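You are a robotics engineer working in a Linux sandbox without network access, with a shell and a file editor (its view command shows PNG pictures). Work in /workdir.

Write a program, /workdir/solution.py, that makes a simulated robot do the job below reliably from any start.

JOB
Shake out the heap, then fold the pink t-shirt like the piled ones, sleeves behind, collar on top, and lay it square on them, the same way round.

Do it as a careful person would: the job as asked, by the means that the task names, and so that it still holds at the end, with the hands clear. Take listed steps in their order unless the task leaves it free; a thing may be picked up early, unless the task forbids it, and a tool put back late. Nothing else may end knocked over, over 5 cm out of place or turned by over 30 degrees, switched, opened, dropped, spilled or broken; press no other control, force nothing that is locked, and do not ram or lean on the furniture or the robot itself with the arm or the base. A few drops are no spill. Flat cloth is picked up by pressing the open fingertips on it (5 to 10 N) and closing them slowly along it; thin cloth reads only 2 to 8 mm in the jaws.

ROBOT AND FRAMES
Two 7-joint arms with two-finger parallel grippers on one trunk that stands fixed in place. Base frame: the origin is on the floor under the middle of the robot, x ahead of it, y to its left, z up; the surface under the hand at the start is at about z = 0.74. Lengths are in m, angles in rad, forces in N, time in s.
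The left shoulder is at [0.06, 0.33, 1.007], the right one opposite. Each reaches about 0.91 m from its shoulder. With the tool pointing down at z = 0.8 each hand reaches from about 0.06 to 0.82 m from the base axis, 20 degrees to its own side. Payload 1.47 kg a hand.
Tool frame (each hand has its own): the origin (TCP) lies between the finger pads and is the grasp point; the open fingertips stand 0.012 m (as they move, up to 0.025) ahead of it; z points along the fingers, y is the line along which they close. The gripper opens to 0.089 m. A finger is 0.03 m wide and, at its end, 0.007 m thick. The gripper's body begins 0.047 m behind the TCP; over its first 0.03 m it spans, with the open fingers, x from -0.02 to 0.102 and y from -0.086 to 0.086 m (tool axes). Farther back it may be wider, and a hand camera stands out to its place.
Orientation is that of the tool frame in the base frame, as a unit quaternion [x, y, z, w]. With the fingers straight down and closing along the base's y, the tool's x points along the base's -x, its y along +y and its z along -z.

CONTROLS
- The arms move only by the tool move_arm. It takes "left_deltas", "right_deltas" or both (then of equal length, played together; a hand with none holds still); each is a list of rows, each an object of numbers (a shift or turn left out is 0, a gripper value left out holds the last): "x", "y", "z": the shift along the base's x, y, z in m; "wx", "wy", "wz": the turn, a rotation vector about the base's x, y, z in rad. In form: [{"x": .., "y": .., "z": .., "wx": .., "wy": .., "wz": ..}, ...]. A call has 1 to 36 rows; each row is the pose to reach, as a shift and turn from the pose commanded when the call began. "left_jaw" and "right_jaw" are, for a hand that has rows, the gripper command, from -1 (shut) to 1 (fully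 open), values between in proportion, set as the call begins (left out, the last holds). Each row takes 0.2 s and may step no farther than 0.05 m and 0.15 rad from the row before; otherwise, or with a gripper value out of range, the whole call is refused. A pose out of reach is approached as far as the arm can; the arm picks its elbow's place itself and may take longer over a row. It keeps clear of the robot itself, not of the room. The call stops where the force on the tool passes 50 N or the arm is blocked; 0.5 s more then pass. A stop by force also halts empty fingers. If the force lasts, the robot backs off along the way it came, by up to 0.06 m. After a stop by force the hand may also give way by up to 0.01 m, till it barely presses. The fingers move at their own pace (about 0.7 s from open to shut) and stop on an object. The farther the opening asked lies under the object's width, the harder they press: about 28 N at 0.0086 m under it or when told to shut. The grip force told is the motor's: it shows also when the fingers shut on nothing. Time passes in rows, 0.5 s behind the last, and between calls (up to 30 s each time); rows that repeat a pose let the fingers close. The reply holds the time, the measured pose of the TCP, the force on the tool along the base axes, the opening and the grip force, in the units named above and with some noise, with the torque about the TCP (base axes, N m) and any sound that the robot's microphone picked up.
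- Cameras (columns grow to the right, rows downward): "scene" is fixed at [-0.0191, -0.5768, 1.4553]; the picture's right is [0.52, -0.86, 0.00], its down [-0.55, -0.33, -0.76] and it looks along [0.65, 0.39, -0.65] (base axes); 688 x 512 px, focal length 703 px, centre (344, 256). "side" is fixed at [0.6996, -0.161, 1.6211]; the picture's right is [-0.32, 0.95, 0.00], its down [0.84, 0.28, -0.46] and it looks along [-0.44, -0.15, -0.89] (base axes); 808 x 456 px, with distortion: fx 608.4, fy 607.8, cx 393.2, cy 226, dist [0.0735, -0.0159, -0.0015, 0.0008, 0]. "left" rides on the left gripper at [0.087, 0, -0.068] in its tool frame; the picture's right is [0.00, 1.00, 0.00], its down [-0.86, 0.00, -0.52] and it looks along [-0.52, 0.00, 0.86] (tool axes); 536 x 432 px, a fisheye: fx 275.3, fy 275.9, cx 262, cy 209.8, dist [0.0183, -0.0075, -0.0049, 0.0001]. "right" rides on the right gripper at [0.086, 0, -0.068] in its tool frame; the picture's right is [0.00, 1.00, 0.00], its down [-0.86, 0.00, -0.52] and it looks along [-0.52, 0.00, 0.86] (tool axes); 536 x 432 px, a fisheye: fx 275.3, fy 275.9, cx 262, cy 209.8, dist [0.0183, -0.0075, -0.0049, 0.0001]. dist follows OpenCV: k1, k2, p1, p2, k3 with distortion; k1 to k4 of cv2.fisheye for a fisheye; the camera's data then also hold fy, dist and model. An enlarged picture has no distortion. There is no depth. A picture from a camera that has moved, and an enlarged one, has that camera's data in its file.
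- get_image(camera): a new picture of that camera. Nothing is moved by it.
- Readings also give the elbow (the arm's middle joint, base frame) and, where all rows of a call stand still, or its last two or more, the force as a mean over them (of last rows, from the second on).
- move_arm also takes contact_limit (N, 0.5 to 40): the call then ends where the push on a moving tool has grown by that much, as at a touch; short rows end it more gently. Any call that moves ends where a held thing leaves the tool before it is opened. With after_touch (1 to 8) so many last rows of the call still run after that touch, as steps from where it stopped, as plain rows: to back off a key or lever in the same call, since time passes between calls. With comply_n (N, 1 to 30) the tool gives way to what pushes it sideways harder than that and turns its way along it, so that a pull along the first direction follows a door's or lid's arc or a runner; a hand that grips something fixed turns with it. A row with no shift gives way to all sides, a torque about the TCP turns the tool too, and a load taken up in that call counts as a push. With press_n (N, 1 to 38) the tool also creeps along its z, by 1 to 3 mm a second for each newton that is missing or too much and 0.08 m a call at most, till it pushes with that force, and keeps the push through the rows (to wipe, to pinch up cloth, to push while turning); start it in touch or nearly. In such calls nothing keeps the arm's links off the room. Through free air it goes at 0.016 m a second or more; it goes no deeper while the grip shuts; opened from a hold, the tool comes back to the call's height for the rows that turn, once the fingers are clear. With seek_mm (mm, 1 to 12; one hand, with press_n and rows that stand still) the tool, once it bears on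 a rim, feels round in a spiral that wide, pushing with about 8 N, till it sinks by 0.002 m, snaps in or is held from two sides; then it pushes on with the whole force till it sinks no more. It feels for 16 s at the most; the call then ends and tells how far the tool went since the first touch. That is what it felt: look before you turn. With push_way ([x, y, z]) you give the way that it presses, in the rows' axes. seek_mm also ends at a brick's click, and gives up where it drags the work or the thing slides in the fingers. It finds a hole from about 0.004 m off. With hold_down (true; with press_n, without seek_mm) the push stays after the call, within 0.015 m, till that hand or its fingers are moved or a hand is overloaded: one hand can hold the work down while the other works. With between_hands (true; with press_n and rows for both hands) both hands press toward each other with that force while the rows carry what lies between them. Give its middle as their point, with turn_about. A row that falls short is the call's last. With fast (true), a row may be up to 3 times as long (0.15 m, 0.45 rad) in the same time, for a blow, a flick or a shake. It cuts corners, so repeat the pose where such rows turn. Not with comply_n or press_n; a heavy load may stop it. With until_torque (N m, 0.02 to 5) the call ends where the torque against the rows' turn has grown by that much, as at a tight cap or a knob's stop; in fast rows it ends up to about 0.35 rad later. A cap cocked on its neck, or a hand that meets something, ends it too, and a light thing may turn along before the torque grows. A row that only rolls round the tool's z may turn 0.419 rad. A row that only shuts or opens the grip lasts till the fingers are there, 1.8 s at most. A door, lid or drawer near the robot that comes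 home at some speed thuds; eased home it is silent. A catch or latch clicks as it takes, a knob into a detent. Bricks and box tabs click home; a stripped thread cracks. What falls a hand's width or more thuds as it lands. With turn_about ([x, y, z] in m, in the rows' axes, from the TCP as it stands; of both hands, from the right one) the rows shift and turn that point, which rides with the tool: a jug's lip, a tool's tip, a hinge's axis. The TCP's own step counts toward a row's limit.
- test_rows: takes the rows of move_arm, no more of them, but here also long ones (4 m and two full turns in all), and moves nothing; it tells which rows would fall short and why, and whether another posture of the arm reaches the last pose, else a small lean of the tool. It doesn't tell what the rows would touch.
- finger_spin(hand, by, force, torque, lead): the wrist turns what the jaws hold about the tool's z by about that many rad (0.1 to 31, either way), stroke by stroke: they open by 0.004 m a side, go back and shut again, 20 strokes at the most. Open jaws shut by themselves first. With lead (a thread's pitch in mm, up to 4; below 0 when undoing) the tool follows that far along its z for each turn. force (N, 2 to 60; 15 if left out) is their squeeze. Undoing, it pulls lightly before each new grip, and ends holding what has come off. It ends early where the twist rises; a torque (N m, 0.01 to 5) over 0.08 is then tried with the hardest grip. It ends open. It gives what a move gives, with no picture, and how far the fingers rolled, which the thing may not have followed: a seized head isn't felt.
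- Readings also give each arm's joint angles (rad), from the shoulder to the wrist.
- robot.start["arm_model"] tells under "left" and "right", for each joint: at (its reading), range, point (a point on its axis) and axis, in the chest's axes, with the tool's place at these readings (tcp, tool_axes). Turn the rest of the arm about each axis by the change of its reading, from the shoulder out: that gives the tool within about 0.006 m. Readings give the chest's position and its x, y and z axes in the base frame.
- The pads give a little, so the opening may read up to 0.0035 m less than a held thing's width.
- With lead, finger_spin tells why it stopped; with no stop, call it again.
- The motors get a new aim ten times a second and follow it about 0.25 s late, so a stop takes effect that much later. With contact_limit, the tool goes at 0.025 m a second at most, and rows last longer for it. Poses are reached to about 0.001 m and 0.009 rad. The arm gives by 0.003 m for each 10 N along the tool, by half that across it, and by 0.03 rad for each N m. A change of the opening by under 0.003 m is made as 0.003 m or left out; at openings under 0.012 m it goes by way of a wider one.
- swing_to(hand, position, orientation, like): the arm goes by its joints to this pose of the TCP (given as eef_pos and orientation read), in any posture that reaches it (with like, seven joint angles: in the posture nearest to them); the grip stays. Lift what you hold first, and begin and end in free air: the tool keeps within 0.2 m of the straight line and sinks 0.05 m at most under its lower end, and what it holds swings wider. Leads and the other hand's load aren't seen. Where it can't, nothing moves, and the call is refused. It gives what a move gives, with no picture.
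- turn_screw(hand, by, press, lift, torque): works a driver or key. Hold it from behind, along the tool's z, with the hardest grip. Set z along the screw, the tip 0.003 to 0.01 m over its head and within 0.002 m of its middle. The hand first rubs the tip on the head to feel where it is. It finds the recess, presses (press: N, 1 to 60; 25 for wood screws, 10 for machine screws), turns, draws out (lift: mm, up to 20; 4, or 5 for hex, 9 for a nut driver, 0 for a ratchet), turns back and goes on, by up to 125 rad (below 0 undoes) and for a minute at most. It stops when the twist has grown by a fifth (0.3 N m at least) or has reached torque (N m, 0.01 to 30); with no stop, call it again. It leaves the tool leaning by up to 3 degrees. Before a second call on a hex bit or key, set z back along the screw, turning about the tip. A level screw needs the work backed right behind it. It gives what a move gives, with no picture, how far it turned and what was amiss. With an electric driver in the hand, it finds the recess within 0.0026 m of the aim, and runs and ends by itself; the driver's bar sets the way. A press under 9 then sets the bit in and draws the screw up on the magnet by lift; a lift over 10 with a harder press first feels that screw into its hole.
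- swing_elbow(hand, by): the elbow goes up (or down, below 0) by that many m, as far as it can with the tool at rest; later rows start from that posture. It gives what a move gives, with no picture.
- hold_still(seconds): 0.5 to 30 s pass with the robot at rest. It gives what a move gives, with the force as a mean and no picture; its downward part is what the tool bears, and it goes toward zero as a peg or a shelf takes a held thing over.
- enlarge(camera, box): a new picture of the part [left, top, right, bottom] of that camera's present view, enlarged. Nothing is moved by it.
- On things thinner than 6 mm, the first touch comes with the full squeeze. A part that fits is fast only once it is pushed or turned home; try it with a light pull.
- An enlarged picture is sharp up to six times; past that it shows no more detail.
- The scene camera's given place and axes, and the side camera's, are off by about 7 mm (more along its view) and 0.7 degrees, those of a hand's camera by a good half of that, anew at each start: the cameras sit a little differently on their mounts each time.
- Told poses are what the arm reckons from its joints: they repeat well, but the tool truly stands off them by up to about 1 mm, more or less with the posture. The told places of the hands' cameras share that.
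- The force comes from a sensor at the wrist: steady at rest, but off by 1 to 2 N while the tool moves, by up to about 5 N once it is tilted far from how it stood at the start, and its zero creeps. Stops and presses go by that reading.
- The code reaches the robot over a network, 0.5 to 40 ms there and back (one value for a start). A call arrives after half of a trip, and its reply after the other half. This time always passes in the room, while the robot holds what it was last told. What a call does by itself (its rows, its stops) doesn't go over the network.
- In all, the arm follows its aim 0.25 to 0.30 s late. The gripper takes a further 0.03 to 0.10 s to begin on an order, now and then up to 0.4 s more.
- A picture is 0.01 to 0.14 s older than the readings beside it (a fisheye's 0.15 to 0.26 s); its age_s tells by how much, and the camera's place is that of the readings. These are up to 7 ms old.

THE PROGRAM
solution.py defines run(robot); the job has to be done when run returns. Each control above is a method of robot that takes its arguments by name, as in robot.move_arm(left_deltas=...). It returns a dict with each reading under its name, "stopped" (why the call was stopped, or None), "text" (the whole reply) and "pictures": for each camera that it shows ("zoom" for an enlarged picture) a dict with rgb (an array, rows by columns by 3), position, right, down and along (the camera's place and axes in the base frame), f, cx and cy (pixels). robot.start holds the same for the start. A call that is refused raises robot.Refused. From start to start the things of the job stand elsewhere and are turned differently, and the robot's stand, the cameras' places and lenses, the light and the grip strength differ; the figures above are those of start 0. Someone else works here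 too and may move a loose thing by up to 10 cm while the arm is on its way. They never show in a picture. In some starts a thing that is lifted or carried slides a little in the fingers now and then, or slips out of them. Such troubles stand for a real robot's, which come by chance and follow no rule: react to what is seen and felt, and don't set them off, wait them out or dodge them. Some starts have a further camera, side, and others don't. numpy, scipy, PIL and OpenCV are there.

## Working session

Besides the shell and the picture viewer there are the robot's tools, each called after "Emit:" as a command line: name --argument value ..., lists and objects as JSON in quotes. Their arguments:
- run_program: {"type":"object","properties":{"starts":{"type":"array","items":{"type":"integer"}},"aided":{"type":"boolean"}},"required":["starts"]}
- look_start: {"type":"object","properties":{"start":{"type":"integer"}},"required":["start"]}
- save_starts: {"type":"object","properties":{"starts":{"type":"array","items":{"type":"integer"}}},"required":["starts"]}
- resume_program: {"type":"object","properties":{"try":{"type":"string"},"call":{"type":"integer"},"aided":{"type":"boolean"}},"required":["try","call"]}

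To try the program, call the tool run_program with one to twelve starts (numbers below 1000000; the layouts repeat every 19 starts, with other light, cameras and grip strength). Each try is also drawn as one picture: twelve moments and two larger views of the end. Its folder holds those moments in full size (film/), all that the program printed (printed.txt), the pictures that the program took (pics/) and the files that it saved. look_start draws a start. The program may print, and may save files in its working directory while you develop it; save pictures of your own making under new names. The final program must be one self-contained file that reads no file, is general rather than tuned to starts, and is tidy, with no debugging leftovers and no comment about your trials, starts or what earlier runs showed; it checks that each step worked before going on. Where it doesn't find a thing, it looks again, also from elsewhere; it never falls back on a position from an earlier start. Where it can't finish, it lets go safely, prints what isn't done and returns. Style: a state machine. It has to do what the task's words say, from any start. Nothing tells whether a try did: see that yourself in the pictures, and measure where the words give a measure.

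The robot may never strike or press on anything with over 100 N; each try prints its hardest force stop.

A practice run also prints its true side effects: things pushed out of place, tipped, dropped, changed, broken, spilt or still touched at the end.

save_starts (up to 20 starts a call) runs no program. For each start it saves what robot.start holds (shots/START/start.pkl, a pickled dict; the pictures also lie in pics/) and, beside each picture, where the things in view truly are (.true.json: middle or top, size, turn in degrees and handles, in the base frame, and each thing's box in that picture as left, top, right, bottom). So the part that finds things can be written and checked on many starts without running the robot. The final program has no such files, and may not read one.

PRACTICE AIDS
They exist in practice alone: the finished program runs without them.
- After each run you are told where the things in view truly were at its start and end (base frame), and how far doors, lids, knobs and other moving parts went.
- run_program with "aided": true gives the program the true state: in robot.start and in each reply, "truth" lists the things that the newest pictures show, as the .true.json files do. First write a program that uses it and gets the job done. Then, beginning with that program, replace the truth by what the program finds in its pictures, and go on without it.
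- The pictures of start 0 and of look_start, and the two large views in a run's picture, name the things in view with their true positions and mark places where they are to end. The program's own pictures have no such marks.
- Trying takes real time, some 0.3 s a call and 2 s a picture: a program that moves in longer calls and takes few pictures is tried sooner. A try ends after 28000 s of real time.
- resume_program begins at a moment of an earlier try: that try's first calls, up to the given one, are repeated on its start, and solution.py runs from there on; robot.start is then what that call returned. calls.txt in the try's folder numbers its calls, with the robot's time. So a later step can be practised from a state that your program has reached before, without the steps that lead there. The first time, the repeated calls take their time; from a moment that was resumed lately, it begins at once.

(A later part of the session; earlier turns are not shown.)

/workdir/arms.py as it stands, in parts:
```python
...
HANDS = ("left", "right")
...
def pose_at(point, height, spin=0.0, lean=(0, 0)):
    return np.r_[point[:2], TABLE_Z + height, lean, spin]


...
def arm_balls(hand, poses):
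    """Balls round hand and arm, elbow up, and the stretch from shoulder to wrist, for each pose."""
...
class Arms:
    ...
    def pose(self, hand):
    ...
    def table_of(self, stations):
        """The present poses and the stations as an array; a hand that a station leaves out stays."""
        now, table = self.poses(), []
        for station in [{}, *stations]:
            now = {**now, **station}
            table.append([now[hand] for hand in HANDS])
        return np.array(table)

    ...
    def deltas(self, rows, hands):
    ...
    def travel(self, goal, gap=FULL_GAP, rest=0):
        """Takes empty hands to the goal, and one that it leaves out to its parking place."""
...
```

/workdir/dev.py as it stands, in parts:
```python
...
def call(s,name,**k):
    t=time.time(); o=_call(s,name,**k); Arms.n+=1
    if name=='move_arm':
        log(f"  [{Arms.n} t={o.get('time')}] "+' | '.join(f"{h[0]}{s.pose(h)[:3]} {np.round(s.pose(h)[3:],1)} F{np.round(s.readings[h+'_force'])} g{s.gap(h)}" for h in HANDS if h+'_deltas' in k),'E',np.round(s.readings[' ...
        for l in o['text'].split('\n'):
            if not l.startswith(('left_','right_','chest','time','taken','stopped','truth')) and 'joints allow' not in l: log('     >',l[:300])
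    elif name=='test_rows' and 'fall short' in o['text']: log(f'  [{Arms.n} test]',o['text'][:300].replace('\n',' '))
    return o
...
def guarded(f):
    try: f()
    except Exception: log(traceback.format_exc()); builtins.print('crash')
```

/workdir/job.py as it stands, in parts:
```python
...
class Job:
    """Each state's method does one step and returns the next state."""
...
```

```bash
cd /workdir && cat see.py && cat job.py
```

```text
from arms import *

# ---------------------------------------------------------------- seeing

def project(camera, points):
    """Pixels of the points in a pinhole or fisheye picture, and which of them it shows."""
    rays = points - np.asarray(camera["position"])
    x, y, z = (rays @ np.asarray(camera[axis]) for axis in ("right", "down", "along"))
    off = np.hypot(x, y) + 1e-12
    angle = np.arctan2(off, z)
    if camera.get("model") == "fisheye":
        radius = angle * np.polyval([*camera["dist"][::-1], 1], angle ** 2)
    else:
        radius = np.tan(np.minimum(angle, 1.4))
    column = camera["cx"] + camera["f"] * radius * x / off
    row = camera["cy"] + camera.get("fy", camera["f"]) * radius * y / off
    rows, columns = camera["rgb"].shape[:2]
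    shown = (angle < 1.1) & (column > 1) & (column < columns - 2) & (row > 1) & (row < rows - 2)
    return column.astype("f4"), row.astype("f4"), shown


def disc(radius):
    return cv2.getStructuringElement(cv2.MORPH_ELLIPSE, (2 * radius + 1,) * 2)


class TopView:
    """A picture redrawn as seen from straight above on a level plane; columns along x, rows along y."""

    def __init__(self, camera, middle, half, height=0.004, cell=0.0015):
        self.cell, self.origin = cell, np.asarray(middle) - half
        x, y = (np.arange(a, b, cell) for a, b in zip(self.origin, np.asarray(middle) + half))
        self.points = np.stack(np.meshgrid(x, y), -1)
        level = np.full(self.points.shape[:2], TABLE_Z + height)
        column, row, self.shown = project(camera, np.dstack([self.points, level]))
        self.rgb = cv2.remap(np.ascontiguousarray(camera["rgb"]), column, row, cv2.INTER_CUBIC)
        self.log = np.log(cv2.GaussianBlur(self.rgb, (0, 0), 0.8).astype("f4") + 4)
        red, blue = self.log[..., 0] - self.log[..., 1], self.log[..., 2] - self.log[..., 1]
        self.pink = self.shown & (red + blue > 0.36) & (blue > -0.12) & (red - blue > 0.04) & (self.rgb[..., 0] > 35)
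        self.teal = self.shown & (red < -0.15) & (blue > -0.3) & (self.rgb[..., 1] > 25)

    def pixels(self, length):
        return max(round(length / self.cell), 1)

    def patch(self, colour):
        """The largest piece of that colour with its holes filled, or None if there is no garment."""
        mask = cv2.morphologyEx(colour.astype("u1"), cv2.MORPH_OPEN, disc(self.pixels(0.003)))
        count, labels, stats, _ = cv2.connectedComponentsWithStats(mask)
        if count < 2 or stats[1:, 4].max() * self.cell ** 2 < 0.006:
            return None
        joined = cv2.morphologyEx((labels == 1 + np.argmax(stats[1:, 4])).astype("u1"), cv2.MORPH_CLOSE,
                                  disc(self.pixels(0.004)))
        return Patch(self, ndimage.binary_fill_holes(joined))

    def side_edge(self):
        """The y of the table's side, and the x at which that side ends toward the robot; or None."""
        things = ndimage.binary_dilation(self.pink | self.teal, iterations=self.pixels(0.05))
        x, y = self.points[0, :, 0], self.points[:, 0, 1]
        usable = ndimage.binary_erosion(self.shown, iterations=4) & ~things & (x > 0.42)
        colour = np.dstack([self.log[..., 1], 3 * (self.log[..., 2] - self.log[..., 1])])
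        fine, coarse = (ndimage.gaussian_filter1d(colour, width, axis=0, order=1) for width in (1.0, 3.0))
        sharp = np.minimum(np.linalg.norm(fine - coarse, axis=2), 0.06)
        profile = ndimage.uniform_filter1d((sharp * usable).sum(1) / np.maximum(usable.sum(1), self.pixels(0.2)), 5)
        if profile.max() < 0.02:
            return None
        edge = y[np.argmax(profile)]
        hue = self.log[..., 2] - self.log[..., 0]
        low, high = (np.median(hue[np.abs(y - edge - by) < 0.015], axis=0) for by in (-0.045, 0.045))
        contrast = ndimage.median_filter(np.abs(high - low), 5)
        weak = (contrast < 0.4 * np.median(contrast[(x > 0.45) & (x < 0.7)])) & (x < 0.5)
        return edge, x[weak].max() if weak.any() else x[0]


class Patch:
    """A garment in a top view: its points, its outline and its print."""

    def __init__(self, view, mask):
        self.view, self.mask = view, mask
        self.points = view.points[mask]
        self.middle = self.points.mean(0)
        self.area = len(self.points) * view.cell ** 2
        outlines, _ = cv2.findContours(mask.astype("u1"), cv2.RETR_EXTERNAL, cv2.CHAIN_APPROX_NONE)
        self.outline = view.origin + view.cell * max(outlines, key=len)[:, 0]
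        self.whole = not (ndimage.binary_dilation(mask, iterations=3) & ~ndimage.binary_erosion(view.shown)).any()
        self.depth = ndimage.distance_transform_edt(mask) * view.cell

    def star(self):
        """The middle of the printed star and the heading of one of its points, or None."""
        hue = self.view.log[..., 0] - self.view.log[..., 1]
        plain = np.median(hue[self.mask])
        printed = (hue / plain < 0.6) & (self.depth > 0.008)
        filled = ndimage.binary_fill_holes(cv2.morphologyEx(printed.astype("u1"), cv2.MORPH_CLOSE,
                                                            disc(self.view.pixels(0.005))))
        count, labels, stats, _ = cv2.connectedComponentsWithStats(filled.astype("u1"))
        if count < 2 or stats[1:, 4].max() * self.view.cell ** 2 < 0.0015:
            return None
        points = self.view.points[labels == 1 + np.argmax(stats[1:, 4])]
        rays = (points - points.mean(0)) @ [1, 1j]
        return points.mean(0), np.angle((rays ** 5 / (np.abs(rays) + 1e-9) ** 3).sum()) / 5

    def box(self, way):
        """The rectangle round the garment, along the way."""
        s, t = self.outline @ way, self.outline @ across(way)
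        return Box((s.max() + s.min()) / 2 * way + (t.max() + t.min()) / 2 * across(way), way, np.ptp(s), np.ptp(t))

    def folded_box(self):
        """The box of a folded shirt, its way toward the collar as the star's top point is; or None."""
        star = self.star()
        if star is None:
            return None
        angle = math.radians(cv2.minAreaRect(self.outline.astype("f4"))[2])
        boxes = [self.box(unit(angle + k * np.pi / 2)) for k in range(4)]
        return max((box for box in boxes if box.length >= box.width),
                   key=lambda box: math.cos(5 * (heading(box.way) - star[1])))

    def farthest_from(self, point):
        return self.outline[np.argmax(np.linalg.norm(self.outline - point, axis=1))]

    def tips(self):
        """The corners that stand out from the middle; far and blunt ones, like a sleeve's end, first."""
        far = np.linalg.norm(self.outline - self.middle, axis=1)
        peaks = self.outline[far == ndimage.maximum_filter1d(far, self.view.pixels(0.12), mode="wrap")]
        filled = [(np.linalg.norm(self.points - tip, axis=1) < 0.025).sum() * self.view.cell ** 2 for tip in peaks]
        return peaks[np.argsort(-np.linalg.norm(peaks - self.middle, axis=1) - 100 * np.array(filled))]

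    def inside(self, tip, by=0.02):
        """A point a little inside the tip, and the way from the tip to it."""
        way = normed(self.points[np.linalg.norm(self.points - tip, axis=1) < 0.045].mean(0) - tip)
        return tip + by * way, way

    def sides(self, frame, stations):
        """The t of the garment's right and left edge at each s of the frame."""
        s, t = frame.local(self.points)
        slices = [t[np.abs(s - station) < 0.004] for station in stations]
        return np.array([(part.min(), part.max()) if len(part) else (0, 0) for part in slices]).T

    def ends(self, frame, line):
        """The s at which the garment begins and ends along a line of the frame."""
        s, t = frame.local(self.points)
        s = s[np.abs(t - line) < 0.008]
        if len(s) == 0:
            raise Trouble("the shirt is not where it was")
        return s.min(), s.max()

    def seam(self, near):
        """How dark a stitched line shows just inside the outline, among the near points."""
        depth, light = self.depth[self.mask][near], self.view.log[..., 0][self.mask][near]
        bins = np.round(depth / self.view.cell).astype(int)
        profile = np.bincount(bins, light) / np.maximum(np.bincount(bins), 1)
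        first, last, flank = (self.view.pixels(length) for length in (0.009, 0.022, 0.006))
        if len(profile) <= last + flank:
            return 0.0
        return max(min(profile[k - flank:k].max(), profile[k:k + flank + 1].max()) - profile[k]
                   for k in range(first, last + 1))

    def hems(self):
        """Straight edges as long as the hem with the body square behind them: (seam, corners), the best first."""
        hull = cv2.convexHull(self.outline.astype("f4"))[:, 0]
        found = []
        for angle in np.radians(np.arange(0, 360, 2)):
            inward = unit(angle)
            depth = self.outline @ inward - (hull @ inward).min()
            along = self.outline @ across(inward)
            edge = along[depth < 0.014]
            if not 0.25 < np.ptp(edge) < 0.34 or np.diff(np.sort(edge)).max() > 0.03:
                continue
            corners = self.outline[[np.argmin(depth + along), np.argmin(depth - along)]]
            frame = Box(corners.mean(0), -across(normed(corners[1] - corners[0])), 0, norm(corners[1] - corners[0]))
            right, left = self.sides(frame, (0.04, 0.08, 0.12))
            if (0.25 < frame.width < 0.335 and np.abs(np.r_[left, -right] - frame.width / 2).max() < 0.045
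                    and all(norm(frame.middle - other.middle) > 0.05 for _, other in found)):
                s, t = frame.local(self.points)
                found.append((self.seam((s < 0.04) & (np.abs(t) < frame.width / 2 - 0.04)), frame))
        return sorted(found, key=lambda hem: -hem[0])

    def front(self):
        """If the shirt lies face up at full length: a frame at its star that points to the collar."""
        star = self.star()
        if star is None:
            return None
        frames = [Box(star[0], unit(star[1] + k * 2 * np.pi / 5), 0, 0) for k in range(5)]
        frame = min(frames, key=lambda frame: self.ends(frame, 0)[0])
        stations = np.linspace(-0.26, -0.07, 9)
        for _ in range(2):
            slope = np.polyfit(stations, self.sides(frame, stations).mean(0), 1)[0]
            frame.way = unit(heading(frame.way) + math.atan(slope))
        s, t = frame.local(self.points)
        for line in (-0.065, 0.065):
            along = s[np.abs(t - line) < 0.01]
            if len(along) == 0 or along.min() > -0.27 or along.max() < 0.105 or np.ptp(along) < 0.405:
                return None
        return frame

    def creased(self, box):
        """The length of the dark lines in the box, the print left out."""
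        shade = cv2.morphologyEx(self.view.log[..., 0], cv2.MORPH_BLACKHAT, disc(self.view.pixels(0.006)))
        star = self.star()
        plain = self.mask & (self.depth > 0.01) & (box.distance(self.view.points) == 0)
        if star:
            plain &= np.linalg.norm(self.view.points - star[0], axis=2) > 0.066
        count, _, stats, _ = cv2.connectedComponentsWithStats((plain & (shade > 0.11)).astype("u1"))
        lengths = np.hypot(stats[1:, 2], stats[1:, 3]) * self.view.cell
        return lengths[lengths > 0.02].sum()
from tracks import *
import collections
import enum

# ---------------------------------------------------------------- the job

State = enum.Enum("State", "SURVEY ASSESS DRAW_OUT SHAKE_OUT SPREAD TURN_OVER FOLD_SIDE FETCH_PILE STACK "
                           "CLEAR_PILE RETURN_PILE CHECK DONE")
MOST_VISITS = {State.SURVEY: 4, State.ASSESS: 70, State.RETURN_PILE: 14, State.FOLD_SIDE: 16}
FOLD_STATIONS = np.linspace(-0.27, 0.08, 15)


class Job:
    """Each state's method does one step and returns the next state."""

    def __init__(self, robot):
        self.room = Room()
        self.arms = Arms(robot, self.room)
        self.visits = collections.Counter()
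        self.home = None            # where the pile belongs
        self.fetched = False        # whether the pile has been slid away from there
        self.expected = None        # where to look for the shirt first
        self.cloth = None           # the shirt as it was last seen
        self.shaken = False
        self.lays = 0               # two-hand lays since the shirt was last drawn out
        self.shakes = 0
        self.held = None            # the ends of the last shake

    def run(self):
        state = State.SURVEY
        while state is not State.DONE:
            self.visits[state] += 1
            if self.visits[state] > MOST_VISITS.get(state, 12):
                return self.give_up(state)
            try:
                state = getattr(self, state.name.lower())()
            except Trouble as trouble:
                print(f"{state.name}: {trouble}")
                self.let_go()
                state = State.ASSESS if self.home else State.SURVEY
        print("The pink t-shirt lies folded on the pile.")

    # ------------------------------------------------------------ looking

    def wide_view(self, hand, y, height=0.004):
        """A top view of the table round y from the hand's whole picture."""
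        self.arms.travel({hand: pose_at((0.4, y), 0.46, lean=(0.35, 0))}, gap=0, rest=2)
        picture = self.arms.call("get_image", camera=hand)["pictures"][hand]
        return TopView(picture, (0.55, y), np.array([0.45, 0.8]), height, 0.003)

    def close_view(self, point, distance):
        """An enlarged picture from the right hand above the point."""
        x, y = np.clip(point[0] - 0.05, 0.27, 0.66), np.clip(point[1], self.room.right + 0.14, 0.2)
        station, _ = self.room.settle({"right": pose_at((x, y), distance, lean=(0.25, 0))})
        self.arms.travel(station, rest=2)
        return self.arms.call("enlarge", camera="right", box=[110, 0, 420, 280])["pictures"]["zoom"]

    def find(self, colour, guess, height, distance):
        """The garment of that colour, seen whole from above: at the guess, or wherever a wider look shows it."""
        places = [max(-0.5, self.room.right + 0.25), 0.15]
        for _ in range(5):
            if guess is None:
                view = self.wide_view("right", places[0], height)
                places.reverse()
            else:
                view = TopView(self.close_view(guess, distance), guess, 0.42, height)
            patch = view.patch(getattr(view, colour))
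            if patch and patch.whole and guess is not None:
                return patch
            guess = patch and patch.middle
            distance = min(distance + 0.06, 0.5)
        raise Trouble(f"no {colour} shirt is seen whole")

    def find_cloth(self):
        self.cloth = self.find("pink", self.expected, 0.004, 0.44)
        self.expected = self.cloth.middle
        return self.cloth

    def find_pile(self, guess):
        """Measures the bare pile. Its rounded rim shows a little less than it is."""
        box = self.find("teal", guess, self.room.pile_height - 0.005, 0.34).folded_box()
        if box is None:
< truncated lines 285-329 >
...e it can be folded and stacked first."""
        dock, places = self.dock_plan()[1], []
        for angle, x, y in itertools.product(np.radians(np.arange(-180, 180, 15)), np.arange(0.4, 0.68, 0.02),
                                             np.arange(-0.2, 0.26, 0.02)):
            box = Box((x, y), unit(angle), SHIRT_LENGTH, BODY_WIDTH)
            corners = box.corners()
            if not self.room.on_table(corners, 0.0) or corners[:, 0].min() < 0.24:
                continue
            sleeves = Box(box.at(0.1), box.way, 0.14, SHIRT_SPAN)
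            if min(box.gap_to(self.room.pile), sleeves.gap_to(self.room.pile) + 0.02) > 0.035:
                pairs = [[box.at(s, t) for t in (0.135, -0.135)] for s in (-0.2, 0.26)]
                pairs += [[box.at(s, t) for s in (-0.2, 0.18)] for t in (0.08, -0.08)]
                cost = (sum(25 * max(strain(pair) - 0.62, 0) ** 2 for pair in pairs) + 0.3 * (1 - box.way @ dock.way)
                        + sum(0.15 * (not self.room.on_table(corners, margin)) for margin in (0.015, 0.03)))
                places.append((cost + 3 * (not self.can_fold_at(box.middle, box.way, dock)), box))
        return sorted(places, key=lambda place: place[0])

    def lay_plans(self, points, outward, by_hem):
        """Plans for laying the shirt at a work place: by its hem, or turned over by its shoulders."""
        found, tried = [], collections.Counter()
        for cost, box in self.work_places():
            angle = round(heading(box.way), 2)
            tried[angle] += 1
            if tried[angle] > 3 or (found and cost > found[0][0]) or len(found) == 4:
                continue
            if by_hem:
                plans = self.room.plans(lay_tracks(points, outward, box.at(-0.2), -box.way, False))
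                for side in (1, -1) if plans and cost < 3 else ():
                    tracks = tuck_tracks(np.array([box.at(s, side * 0.08) for s in (-0.2, 0.18)]), -side * across(box.way))
                    folds = self.room.plans([track[:8:3] for track in tracks])
                    cost += folds[0][0] if folds else 3
            else:
                plans = self.room.plans(lay_tracks(points, outward, box.at(0.18), box.way, True))
            if plans:
                found = sorted(found + [(cost + plans[0][0], plans[0][1])], key=lambda plan: plan[0])
        return found

    def side_to_fold(self, frame):
        """Which side of the shirt sticks out, 1 for the left, -1 the right or 0; None if one is too narrow."""
        right, left = self.cloth.sides(frame, FOLD_STATIONS)
        half = self.room.pile.width / 2
        if min(left.min(), -right.max()) < half - 0.025:
            return None
        over = {1: left.max() - half, -1: -right.min() - half}
        side = max(over, key=over.get)
        return side if over[side] > 0.014 else 0

    # ------------------------------------------------------------ states

    def survey(self):
        """Finds the table's edges and the pile, and feels how high that is."""
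        room, y = self.room, min(self.arms.pose("right")[1], -0.3)
        for _ in range(3):
            view = self.wide_view("right", y, 0.0)
            edge = view.side_edge()
            if edge and y - 0.65 < edge[0] < y:
                break
            y -= 0.2
        else:
            raise Trouble("the table's right edge is not seen")
        room.right, room.near = edge[0], max(edge[1], 0.18)
        pile, heap = view.patch(view.teal), view.patch(view.pink)
        self.expected = heap and heap.middle
        edge = self.wide_view("left", 0.3, 0.0).side_edge()
        if edge is None or edge[0] < room.right + 0.8:
            raise Trouble("the table's left edge is not seen")
        room.left = edge[0]
        spot = pile.middle if pile else self.find("teal", None, 0.04, 0.34).middle
        above, _ = room.settle({"right": pose_at(spot, 0.15, bearing("right", spot))})
        self.arms.travel(above, gap=0)
        room.pile_height = self.feel_down(raised(above, -0.06)["right"], TABLE_Z)[2] - TABLE_Z
        self.arms.move(above)
        if self.find_pile(spot).distance(spot) > 0 or room.pile_height < 0.01:
            self.home = None
            raise Trouble("the pile was not under the hand")
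        return State.ASSESS

    def assess(self):
        """Looks at the shirt and picks the step that it needs."""
        cloth = self.find_cloth()
        on_pile = np.mean(self.room.pile.distance(cloth.points) == 0)
        if on_pile > 0.6 and self.shaken:
            return State.CHECK
        if on_pile > 0.1 and self.visits[State.DRAW_OUT]:
            return State.CLEAR_PILE
        frame = cloth.front() if self.shaken else None
        if frame:
            side = self.side_to_fold(frame)
            if side == 0:
                return State.FETCH_PILE
            if side and (not cloth.hems() or self.can_fold_at(frame.at(-0.08), frame.way, self.dock_plan()[1])):
                return State.FOLD_SIDE
        if self.fetched:
            return State.RETURN_PILE
        hems = [frame for seam, frame in cloth.hems() if seam > 0.04]
        if hems and self.shaken and self.lays < 5:
            long = np.ptp(hems[0].local(cloth.points)[0]) > 0.41
            return State.TURN_OVER if long and cloth.star() is None else State.SPREAD
        if self.shakes < 3 and self.visits[State.DRAW_OUT] and self.ends_to_shake() is not None:
            return State.SHAKE_OUT
        return State.DRAW_OUT

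    def middle_y(self, half):
        """The y nearest to the robot's middle with half a width of free table on both sides."""
        return min(max(self.room.pile.corners()[:, 1].max() + half, 0), self.room.left - 0.27)

    def draw_out(self):
        """Lifts the heap by one corner, shakes it and draws it out into a line."""
        tips = self.cloth.tips()
        point, inward = self.cloth.inside(tips[(self.visits[State.DRAW_OUT] - 1) // 3 % min(len(tips), 2)])
        end = np.array([max(0.42, self.room.near + 0.2), self.middle_y(0.3) + 0.21])
        plans = [plan for spin in (0, np.pi / 2) for plan in
                 self.room.plans([line_track(point, inward, heading(inward) + spin, 0, end, unit(np.pi / 2), 0.5)])]
        way = self.arms.take(sorted(plans, key=lambda plan: plan[0]), slack=0.03)
        self.arms.carry(*way[:3])
        self.arms.shake(way[2], 1)
        self.expected, self.lays, self.shakes, self.held = end - [0, 0.21], 0, 0, None
        self.arms.carry(*way[3:-1])
        self.arms.release(way[-1])
        return State.ASSESS

    def ends_to_shake(self):
        """Two corners about as far apart as the sleeves, other than the two that were held last."""
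        tips = self.cloth.tips()[:5]
        pairs = [np.array(pair) for pair in itertools.combinations(tips, 2) if norm(pair[0] - pair[1]) > 0.33]
        if self.held is not None:
            pairs = [pair for pair in pairs
                     if np.linalg.norm(pair[:, None] - self.held, axis=2).min(1).max() > 0.1]
        return max(pairs, key=lambda pair: norm(pair[0] - pair[1]), default=None)

    def shake_out(self):
        """Takes both ends, stretches and shakes the shirt between them and lays it down hem first."""
        self.shakes += 1
        points = np.array([self.cloth.inside(tip)[0] for tip in self.ends_to_shake()])
        end = np.array([max(0.66, self.room.near + 0.41), self.middle_y(0.27)])
        line = heading(points[0] - points[1])
        plans = [plan for spin in (0, np.pi / 2) for plan in self.room.plans(sleeve_tracks(points, line + spin, end))]
        way = self.arms.take(sorted(plans, key=lambda plan: plan[0]), slack=0.02)
        self.expected = end - [0.17, 0]
        self.arms.carry(*way[:2])

        def apart(station, by):
            return {hand: shifted(station[hand], (0, side * by / 2, 0)) for hand, side in zip(HANDS, (1, -1))}

        span = way[1]["left"][1] - way[1]["right"][1]
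        self.arms.move(apart(way[1], max(0.5 - span, 0.01)), step=0.005, contact_limit=4)
        more = self.arms.pose("left")[1] - self.arms.pose("right")[1] - span - 0.015
        way, _ = self.room.settle_way([apart(station, more) for station in way[1:]])
        self.arms.carry(way[0])
        self.arms.shake(way[0], 2)
        self.arms.carry(*way[1:-1])
        self.arms.release(way[-1])
        self.shaken, self.held = True, np.array([way[-1][hand][:2] for hand in HANDS])
        return State.ASSESS

    def lay(self, plans, gap):
        self.lays += 1
        way = self.arms.take(plans, gap)
        self.expected = np.mean([way[-4][hand][:2] for hand in HANDS], axis=0)
        self.arms.carry(*way[:3])
        self.arms.shake(way[2], 1)
        self.arms.carry(*way[3:-1])
        self.arms.release(way[-1])
        self.held = None
        return State.ASSESS

    def spread(self):
        """Takes the hem by its corners and lays the shirt out flat where it can be folded."""
        hem = self.cloth.hems()[0][1]
        points = np.array([hem.at(0.018, side * (hem.width / 2 - 0.018)) for side in (1, -1)])
        return self.lay(self.lay_plans(points, -hem.way, True), 0.035)

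    def turn_over(self):
        """Takes a shirt that lies face down by its shoulders and lays it face up."""
        hem = self.cloth.hems()[0][1]
        points = np.array([hem.at(self.cloth.ends(hem, t)[1] - 0.02, t) for t in (0.105, -0.105)])
        return self.lay(self.lay_plans(points, hem.way, False), 0.03)

    def fold_side(self):
        """Folds one side with its sleeve behind the body."""
        frame, half = self.cloth.front(), self.room.pile.width / 2
        side = self.side_to_fold(frame)
        other = -side * self.cloth.sides(frame, FOLD_STATIONS)[(1 - side) // 2]
        if other.max() < half + 0.014:
            slope, offset = np.polyfit(FOLD_STATIONS, -side * other, 1)
            frame = Box(frame.at(0, (offset + side * half) / 2), unit(heading(frame.way) + slope), 0, 0)
        line = side * (half - FOLD_BULGE)
        first, last = self.cloth.ends(frame, line)
        points = np.array([frame.at(first + 0.018, line), frame.at(last - 0.02, line)])
        way = self.arms.take(self.room.plans(tuck_tracks(points, -side * across(frame.way))))
        self.arms.carry(*way[:3], step=0.035)
        self.arms.carry(*way[3:-2], step=0.025)
        self.arms.release(*way[-2:], gap=0.025)
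        return State.ASSESS

    def push(self, track):
        """Slides the pile along the track with the open fingers just above the table."""
        above, _ = self.room.settle({"right": shifted(track[0], (0, 0, 0.12))})
        self.arms.travel(above)
        if not self.arms.can_follow([{"right": shifted(pose, (0, 0, 0.02))} for pose in track]):
            raise Trouble("the arm cannot follow the push")
        touch = self.feel_down(shifted(track[0], (0, 0, 0.06)), TABLE_Z - 0.03)
        if touch[2] > TABLE_Z + 0.005:
            raise Trouble("the fingers met something above the table")
        stations = [{"right": np.r_[pose[:2], touch[2] + 0.006, pose[3:]]} for pose in track]
        self.arms.move(*stations, step=0.012)
        self.arms.move(self.room.settle(raised(stations[-1], 0.13))[0])

    def fetch_pile(self):
        """Slides the pile into the reach of both hands, if it lies beyond."""
        strip = self.cloth.box(self.cloth.front().way)
        self.find_pile(self.room.pile.middle)
        track, dock = self.dock_plan(strip)
        if track is None:
            return State.STACK
        self.fetched = True
        try:
            self.push(track)
        finally:
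            self.find_pile(dock.middle)
        return State.ASSESS

    def stack(self):
        """Folds the strip across as it is lifted, and lays it on the pile."""
        cloth, pile = self.find_cloth(), self.room.pile
        frame = cloth.front()
        if frame is None:
            raise Trouble("the strip has come apart")
        right, left = cloth.sides(frame, FOLD_STATIONS)
        slope, offset = np.polyfit(FOLD_STATIONS, (right + left) / 2, 1)
        frame = Box(frame.at(0, offset), unit(heading(frame.way) + slope), 0, 0)
        fold = frame.local(cloth.outline)[0].max() - pile.length + END_BULGE
        (right,), (left,) = cloth.sides(frame, [fold])
        half = (left - right) / 2 - 0.012
        points = np.array([frame.at(fold, half), frame.at(fold, -half)])
        way = self.arms.take(self.room.plans(stack_tracks(points, frame.way, pile, self.room.pile_height)), 0.04, force=9)
        self.arms.carry(*way[:2], step=0.035)
        self.expected = pile.middle
        self.arms.carry(*way[2:4], step=0.03, turn=0.1, rest=3)
        self.arms.carry(*way[4:-2], step=0.025)
        self.arms.release(*way[-2:], gap=0.025)
        return State.CHECK

    def find_packet(self):
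        return self.find("pink", self.room.pile.middle, self.room.pile_height + 0.006, 0.34)

    def misfit(self, packet):
        """By how much the packet's edges miss the pile's: collar, fold, left, right; above 0 where it sticks out."""
        pile = self.room.pile
        s, t = pile.local(packet.outline)
        return np.array([s.max(), -s.min(), t.max(), -t.min()]) - np.repeat([pile.length, pile.width], 2) / 2

    def check(self):
        """Judges the shirt on the pile."""
        packet = self.find_packet()
        box, misfit = packet.folded_box(), self.misfit(packet)
        return State.RETURN_PILE if self.fetched else State.DONE

    def return_pile(self):
        """Slides the pile back to where it stood."""
        home = self.home
        track, end = self.push_plan(lambda box: norm(box.middle - home.middle) + 0.03 * norm(box.way - home.way), LOADED_LEANS)
        self.push(track)
        self.room.pile, self.fetched = end, False
        self.expected = end.middle
        return State.CHECK

    def clear_pile(self):
        return State.DONE

    # ------------------------------------------------------------ ending

    def let_go(self):
        """Lowers what the hands hold to just above table or pile, opens them and lifts them clear."""
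        arms, floor = self.arms, TABLE_Z + self.room.pile_height + 0.05
        holding = {hand: pose for hand, pose in arms.poses().items() if arms.holds(hand) and pose[2] > floor}
        steps = (lambda: holding and arms.move({hand: np.r_[pose[:2], floor, pose[3:]] for hand, pose in holding.items()}),
                 lambda: arms.stay(HANDS, 3, gaps={hand: max(arms.gap(hand), 0.04) for hand in HANDS}),
                 lambda: arms.move({hand: np.r_[pose[:2], max(pose[2], floor + 0.05), pose[3:]]
                                    for hand, pose in arms.poses().items()}))
        for step in steps:
            try:
                step()
            except Trouble as trouble:
                print(f"While letting go: {trouble}")

    def give_up(self, state):
        self.let_go()
        print(f"Not done: {state.name} failed too often, so the pink t-shirt is not folded neatly on the pile.")


def run(robot):
    Job(robot).run()
```

```bash
cd /workdir && cat iksim.py kin.py t2.py t4.py && cat solution.py && cat runs/034_start0/log.txt | head -30; cat runs/034_start0/printed.txt | head -30
```

```text
from arms import *
from kin import fk
import pickle
np.set_printoptions(precision=2,suppress=True,linewidth=200)
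class Sim:
    def __init__(s,layout,hand='right',w=None):
        d=pickle.load(open(f'/workdir/shots/{layout}/start.pkl','rb')); s.m=d['arm_model'][hand]; s.q=np.array(d[hand+'_joint angles']); s.c=np.array(d['chest position']); s.w=np.ones(7) if w is None else np.array(w)
        s.p=np.r_[np.array(d[hand+'_eef_pos'])-[0,0,TIP],0,0,np.pi if s.q[6]*(1 if hand=='left' else -1)>0 else -np.pi]
    def elbow(s): return fk(s.m,s.q)[2][3]+s.c
    def go(s,pose,n=20):
        E=[]
        for k in range(1,n+1):
            p=s.p+(pose-s.p)*k/n
            for _ in range(3):
                t,R,P,A=fk(s.m,s.q); e=np.r_[tcp_of(p)-s.c-t,(rotation_of(p)*Rotation.from_matrix(R).inv()).as_rotvec()]
                J=np.vstack([np.cross(A,t-P).T,A.T]); s.q=s.q+s.w*(J.T@np.linalg.solve((J*s.w)@J.T+1e-5*np.eye(6),e))
            E.append(s.elbow())
        s.p=np.array(pose); return np.array(E)
if __name__=='__main__':
    s=Sim(0); print(s.elbow()); 
    s.go(pose_at((0.46,-0.07),0.28,0)); print(s.q,s.elbow())
    s.q=np.array([-0.04,-0.01,0.62,1.83,0.01,1.32,-2.57]); s.p=pose_at((0.46,-0.07),0.28,3.14)
    for p in (pose_at((0.4,-0.3),0.46,0,(0.35,0)),pose_at((0.41,0.09),0.44,0,(0.25,0)),pose_at((0.41,-0.32),0.34,0,(0.25,0)),pose_at((0.36,-0.33),0.31,0),pose_at((0.36,-0.33),0.31,1.6),pose_at((0.36,-0.33),0.31,-1.6)):
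        s.go(p); print(s.q,s.elbow())
    s=Sim(6); s.go(np.array([0.423,-0.197,1.071,0.12,0,2.0])); print(s.q,s.elbow(),fk(s.m,s.q)[2]+s.c,fk(s.m,s.q)[3])
import numpy as np, pickle
from scipy.spatial.transform import Rotation as Rot
d=pickle.load(open('/workdir/shots/0/start.pkl','rb'))
def fk(m,q):
    R=np.eye(3); t=np.zeros(3); P=[];A=[]
    for i in range(7):
        a=np.array(m['axis'][i]); a=a/np.linalg.norm(a); p=np.array(m['point'][i])
        P.append(R@p+t); A.append(R@a)
        Ri=Rot.from_rotvec(a*(q[i]-m['at'][i])).as_matrix()
        t=t+R@(p-Ri@p); R=R@Ri
    return R@np.array(m['tcp'])+t, R@np.array(m['tool_axes']).T, np.array(P), np.array(A)
if __name__=='__main__':
    for h in('left','right'):
        p,R,P,A=fk(d['arm_model'][h],np.zeros(7)); print(h,p.round(3));print(R.round(3));print(np.c_[P,A].round(3))
from job import *
import time,sys
np.set_printoptions(suppress=True,precision=3)
L={0:(0.441,-0.633,1,.238,-.989),1:(0.402,-0.798,-31,.18,-1.082),2:(0.349,-0.228,9,.18,-.578),3:(0.343,-0.56,10,.19,-.887),4:(0.609,-0.306,1,.334,-.638),5:(0.457,-0.325,-9,.24,-.638),6:(0.437,-0.236,-6,.2,-.5),7:(0.46,-0.198,-4,.289,-.593),8:(0.682,-0.345,10,.388,-.689),9:(0.559,-0.263,13,.277,-.584),10:(0.447,-0.705,1,.286,-1.03),11:(0.559,-0.751,23,.289,-1.025),12:(0.483,-0.70,30,.25,-1.0),15:(0.548,-0.711,21,.29,-1.0),16:(0.5,-.741,-8,.28,-1.03),18:(0.612,-0.348,-21,.33,-.64)}
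def mk(k):
    x,y,a,near,right=L[k]; j=Job.__new__(Job); j.room=r=Room(); r.near,r.right,r.left=near,right,right+1.265; r.pile=Box((x,y),unit(math.radians(a)),0.224,0.187); r.pile_height=0.042; return j
def B(b): return f'({b.middle[0]:.2f},{b.middle[1]:.2f},{math.degrees(heading(b.way)):.0f})'
if __name__=='__main__':
  for k in L:
    j=mk(k); r=j.room; home=r.pile; t=time.time(); o=f'{k} {B(home)} '
    try:
        tr,dock=j.dock_plan(); o+=f'dock {B(dock)} {loading_strain(dock):.2f} lean {0 if tr is None else norm(tr[0][3:5]):.1f} t{time.time()-t:.1f}'
        end=np.array([max(0.66,r.near+0.41),j.middle_y(0.27)])
        pts=np.array([end+[-0.31,0.135],end+[-0.31,-0.135]]); P=j.lay_plans(pts,unit(np.pi),True)
        w=P[0][1][-2]; m=(w['left'][:2]+w['right'][:2])/2; w=P[0][1][-5]; u=normed((w['left'][:2]+w['right'][:2])/2-m); box=Box(m+0.2*u,u,.44,.19)
        o+=f' place {B(box)} {[round(float(c),2) for c,_ in P]} t{time.time()-t:.1f}'
        r.pile=dock; S=r.plans(stack_tracks(np.array([box.at(0,0.082),box.at(0,-0.082)]),u,dock,0.042)); o+=f' stack {[round(float(c),2) for c,_ in S][:1]}'
        S=r.plans(sleeve_tracks(np.array([[max(.42,r.near+.2),end[1]+.2],[max(.42,r.near+.2),end[1]-.2]]),0,end)); o+=f' sleeve {[round(float(c),2) for c,_ in S][:1]}'
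        if tr is not None:
            tr,e=j.push_plan(lambda box: norm(box.middle - home.middle) + 0.03 * norm(box.way - home.way), LOADED_LEANS); o+=f' back {B(e)}'
    except (Trouble,IndexError) as e: o+=f' !! {e}'
    print(o,flush=True)
from job import *
import sys,time
from multiprocessing import Pool
def f(a):
    u,h,x,y=a; r=Room(); r.pile=p=Box((x,y),unit(math.radians(h)),0.224,0.187); r.pile_height=0.04
    box=Box((0.48,0.08),unit(math.radians(u)),.44,.19)
    P=r.plans(stack_tracks(np.array([box.at(0,0.028),box.at(0,-0.028)]),box.way,p,0.04))
    if not P: return '   -   '
    w=P[0][1][-3]; c=''.join('o' if (unit(w[h_][5])@(w[h_][:2]-w[OTHER[h_]][:2]))>0 else 'i' for h_ in HANDS)
    return f'{P[0][0]:4.1f}{c} '
X=[0.33,0.39,0.45,0.51,0.57]; Y=[-0.2,-0.27,-0.34,-0.41,-0.48]
if __name__=='__main__':
  with Pool() as p:
    for u in (0,90,-90):
        R={h:p.map(f,[(u,h,x,y) for x in X for y in Y]) for h in (-30,0,30)}
        print('u',u,'heads -30,0,30; cols y',Y)
        for i,x in enumerate(X): print(x,' | '.join(''.join(R[h][i*5:i*5+5]) for h in R))
import sys,re
sys.path.insert(0,'/workdir')
from dev import *
def run(robot):
    def f():
        j=Job(robot); a=j.arms
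        for name,sl,sr in (('oo',np.pi/2,-np.pi/2),('io',-np.pi/2,-np.pi/2),('oi',np.pi/2,np.pi/2)):
            a.travel({'left':pose_at((0.45,0.16),0.2,sl),'right':pose_at((0.45,-0.16),0.2,sr)},0.04)
            for tl in (0,0.2,0.4,0.6,0.8):
                out=[]
                for tr in (0,0.2,0.4,0.6):
                    S=np.arange(0.2,0.025,-0.005)
                    st=[{'left':pose_at((0.45,s/2),0.2,sl,(0,-tl)),'right':pose_at((0.45,-s/2),0.2,sr,(0,tr))} for s in S]
                    T=a.table_of(st)[1:]; txt=robot.test_rows(**a.deltas(T,HANDS))['text']
                    m=re.findall(r'fall short: row (\d+)',txt); k=min(map(int,m))-2 if m else len(S)-1
                    room=room_between(arm_balls('left',T[:,0])[0],arm_balls('right',T[:,1])[0])
                    out.append(f'{S[max(k,0)]*1000:4.0f}({room[max(k,0)]*1000:3.0f})')
                    if m: log(name,tl,tr,txt[:260].replace('\n',' '))
                print(name,tl,*out)
    guarded(f)
  [1 t=3.8] l[0.45 0.16 0.94] [-0.  -0.   1.6] F[0. 0. 0.] g0.0396 | r[ 0.45 -0.16  0.94] [ 0.  -0.  -1.6] F[ 0.  0. -0.] g0.0404 E [-0.28  1.3 ] 
  [2 t=7.6] l[0.45 0.16 0.94] [ 0.   0.  -1.6] F[0. 0. 0.] g0.0396 | r[ 0.449 -0.16   0.94 ] [-0.   0.  -1.6] F[0. 0. 0.] g0.0404 E [-0.28  1.3 ] 
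  [3 t=11.4] l[0.45 0.16 0.94] [0.  0.  1.6] F[0. 0. 0.] g0.0396 | r[ 0.45 -0.16  0.94] [-0.   0.   1.6] F[-0.  0.  0.] g0.0404 E [-0.31  1.3 ] 
oo 0   30(-82)   30(-41)   30(-44)   30(-22)
oo 0.2   30(-41)   30(-49)   30(-23)   30(  1)
oo 0.4   30(-44)   30(-23)   30(  1)   30(  7)
oo 0.6   30(-22)   30(  1)   30(  7)   30( 12)
oo 0.8   30(  0)   30(  6)   30( 12)   30( 17)
io 0   30(-82)   30(-40)   30(-38)   30(-42)
io 0.2   30(-41)   30(-41)   30(-44)   30(-35)
io 0.4   30(-43)   30(-45)   30(-41)   30(-28)
io 0.6   30(-45)   30(-46)   30(-29)   30( -4)
io 0.8   30(-48)   30(-30)   30( -4)   30( 17)
oi 0   30(-82)   30(-41)   30(-43)   30(-45)
oi 0.2   30(-40)   30(-41)   30(-45)   30(-46)
oi 0.4   30(-38)   30(-44)   30(-41)   30(-29)
oi 0.6   30(-42)   30(-35)   30(-28)   30( -4)
oi 0.8   30(-30)   30(-26)   30( -4)   30( 17)
```

```bash
cd /workdir && sed -n 72,128p job.py; cat tops.py; cat sh.py last.py | head -60
```

```text
        raise Trouble(f"no {colour} shirt is seen whole")

    def find_cloth(self):
        self.cloth = self.find("pink", self.expected, 0.004, 0.44)
        self.expected = self.cloth.middle
        return self.cloth

    def find_pile(self, guess):
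        """Measures the bare pile. Its rounded rim shows a little less than it is."""
        box = self.find("teal", guess, self.room.pile_height - 0.005, 0.34).folded_box()
        if box is None:
            raise Trouble("the pile's print is not seen")
        self.room.pile = Box(box.middle, box.way, box.length + 0.01, box.width + 0.008)
        if not self.fetched:
            self.home = self.room.pile
        return self.room.pile

    def feel_down(self, pose, to):
        """Lowers the right hand from the pose till it touches; returns the pose there."""
        self.arms.move({"right": pose}, step=0.03)
        if not self.arms.move({"right": np.r_[pose[:2], to, pose[3:]]}, step=0.01, contact_limit=4):
            raise Trouble("the hand touched nothing")
        return self.arms.pose("right")

    # ------------------------------------------------------------ planning

    def push_plan(self, cost, leans, reversible=False):
        """The cheapest arc along which the right hand can slide the pile: its track, and the pile at its end."""
        pile = self.room.pile
        ranked = sorted((cost(pile.slid(*arc)) + 0.05 * arc[1] + 0.05 * abs(arc[2]), arc) for arc in ARCS)
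        for price, (side, length, turn) in ranked:
            track = push_way(self.room, pile, (side, length, turn), leans) if price < np.inf else None
            end = pile.slid(side, length, turn)
            if track is not None and not (
                    reversible and push_way(self.room, end, (side + np.pi, length, -turn), LOADED_LEANS) is None):
                return track, end
        raise Trouble("the pile cannot be slid that way")

    def dock_plan(self, strip=None):
        """How to slide the pile to where both hands reach over it; no track if they already do."""
        pile = self.room.pile
        if loading_strain(pile) < 0.83:
            return None, pile

        def cost(box):
            if loading_strain(box) > 0.81 or (strip and box.gap_to(strip) < 0.02):
                return np.inf
            return box.corners()[:, 1].max() + 1.5 * max(loading_strain(box) - 0.77, 0)

        return self.push_plan(cost, BARE_LEANS, True)

    def can_fold_at(self, middle, way, dock):
        return way @ dock.way > -0.3 and Box(middle, way, SHIRT_LENGTH, dock.width).gap_to(dock) > 0.025

    def work_places(self):
        """Where the spread shirt may lie, as (cost, box); places where it can be folded and stacked first."""
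        dock, places = self.dock_plan()[1], []
import sys,glob,cv2,numpy as np
from vis import sheet
# tops.py RUN [starts,comma or all] [from:to] [tile]
run=int(sys.argv[1]); st=sys.argv[2] if len(sys.argv)>2 else 'all'; sl=sys.argv[3] if len(sys.argv)>3 else ':'; w=int(sys.argv[4]) if len(sys.argv)>4 else 160
R=[]
for d in sorted(glob.glob('runs/%03d_*'%run),key=lambda d:int(d.split('start')[1].split('_')[0])):
    n=d.split('start')[1]
    if st!='all' and n not in st.split(','): continue
    F=sorted(glob.glob(d+'/top_*pink*.jpg'))
    F=eval('F['+sl+']') if ':' in sl else [f for f in F if any(k in f for k in sl.split(','))]
    R.append([(cv2.imread(f)[:,:,::-1],n+' '+f.split('/')[-1][4:-4].replace('_pink_',' ')) for f in F])
if len(sys.argv)>5: A=[t for r in R for t in r]; c=int(sys.argv[5])
else:
    c=max(map(len,R)); A=[t for r in R for t in r+[(np.zeros((9,9,3),'u1'),'')]*(c-len(r))]
sheet([a for a,_ in A],c,'v/a.jpg',(w,w),[b for _,b in A])
import sys,glob
from vis import *
# sh.py pattern [cols] [w]
T=[];L=[]
for d in sorted(glob.glob('runs/'+sys.argv[1]),key=lambda d:int(d.split('start')[1].split('_')[0])):
    for f in sorted(glob.glob(d+'/pics/*.png')):
        if '000_' in f: continue
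        T.append(cv2.imread(f)[:,:,::-1]); L.append(d.split('start')[1]+' '+f.split('/')[-1][:-4])
c=int(sys.argv[2]) if len(sys.argv)>2 else 4; w=int(sys.argv[3]) if len(sys.argv)>3 else 1400//c
sheet(T,c,'v/a.jpg',(w,int(w*0.8)),L)
import sys,glob,os
from vis import *
# last.py run [half size] : ortho of the zoom pics (centred on the view), other pics as they are
d=glob.glob('runs/%03d*'%int(sys.argv[1]))[0]; r=float(sys.argv[2]) if len(sys.argv)>2 else 0.25; skip=int(sys.argv[3]) if len(sys.argv)>3 else 0
F=sorted(glob.glob(d+'/pics/*.png'))[skip:]
T=[];L=[]
for f in F:
    c=load(f)
    if 'zoom' in f:
        p=np.array(c['position']); a=np.array(c['along']); m=p+a*(0.75-p[2])/a[2]+[0.12,0,0]*np.array(p[2]-0.75)/0.53
        T.append(ortho(c,m[0]-r,m[0]+r,m[1]-r,m[1]+r,r/250,0.75))
    else: T.append(c['rgb'])
    L.append(os.path.basename(f))
sheet(T,min(len(T),3),'v/a.jpg',(500,500),L)
```

```bash
cd /workdir && grep -rh "meet" runs/*/printed.txt runs/*/log.txt 2>/dev/null | cut -c1-330 | sort | uniq | head -8; grep -rh "test\]" runs/*/log.txt | cut -c1-300 | head -5
cat > solution.py <<'EOF'
import sys,re
sys.path.insert(0,'/workdir')
from dev import *
def run(robot):
    def f():
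        j=Job(robot); a=j.arms
        def show(tag):
            for h in HANDS:
                m=arm_balls(h,a.pose(h)[None])[0][0][16]
                print(tag,h,a.readings['time'],np.round(a.readings[h+'_elbow'],2),np.round(m,2),np.round(a.readings[h+'_joint angles'],2),np.round(a.pose(h)[5],2))
        def up():
            for h in HANDS:
                r=a.call('swing_elbow',hand=h,by=0.3); 
            return r
        show('start'); r=up(); show('up'); print([l for l in r['text'].split('\n') if not l.startswith(('left_','right_','chest'))])
        a.travel({'left':pose_at((0.45,0.16),0.2,np.pi/2),'right':pose_at((0.45,-0.16),0.2,-np.pi/2)},0.04)
        show('moved'); up(); show('up')
        st=[{'left':pose_at((0.45,s/2),0.2,np.pi/2),'right':pose_at((0.45,-s/2),0.2,-np.pi/2)} for s in (0.12,0.1,0.08,0.06,0.03,0.0)]
        print(robot.test_rows(**a.deltas(a.table_of(st)[1:],HANDS))['text'][:600])
    guarded(f)
EOF
```

```text
     > left hand out of reach, approached as far as the arm can: row 12 (row 12: the arm would meet the other arm; short by 0.008 m and 0.035 rad) [[0.717, 0.333, 0.417, 1.148, 0.152, 1.136, -0.586], [-2.923, -0.487, 2.175, 1.185, 1.412, 2.023, -1.855]]
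    if m<-0.005: raise RuntimeError('arms would meet')
    raise Trouble("the arms would meet")
  [92 test] left hand would fall short: row 9, 10, 11 (row 9: the arm would meet the other arm; short by 0.019 m and 0.035 rad; no clear posture reaches the last pose from here; it does with the tool turned by [-0.192, 0.157, -0.087] rad about the base axes)
  [94 test] right hand would fall short: row 11 (row 11: the arm would meet the robot's body; short by 0.048 m and 0.157 rad; another posture of the arm reaches the last pose)
RuntimeError: arms would meet
[12 test] left hand would fall short: row 9 (row 9: the arm would meet the other arm; short by 0.093 m and 0.855 rad; another posture of the arm reaches the last pose)
[13 test] left hand would fall short: row 3, 4, 5, 7, 8, 9 (row 3: the arm would meet the other arm; short by 0.035 m and 0.0 rad; another posture of the arm reaches the last pose)
[1 test] every row is in reach
[1 test] every row is in reach
[12 test] every row is in reach
[1 test] every row is in reach
[4 test] every row is in reach
```

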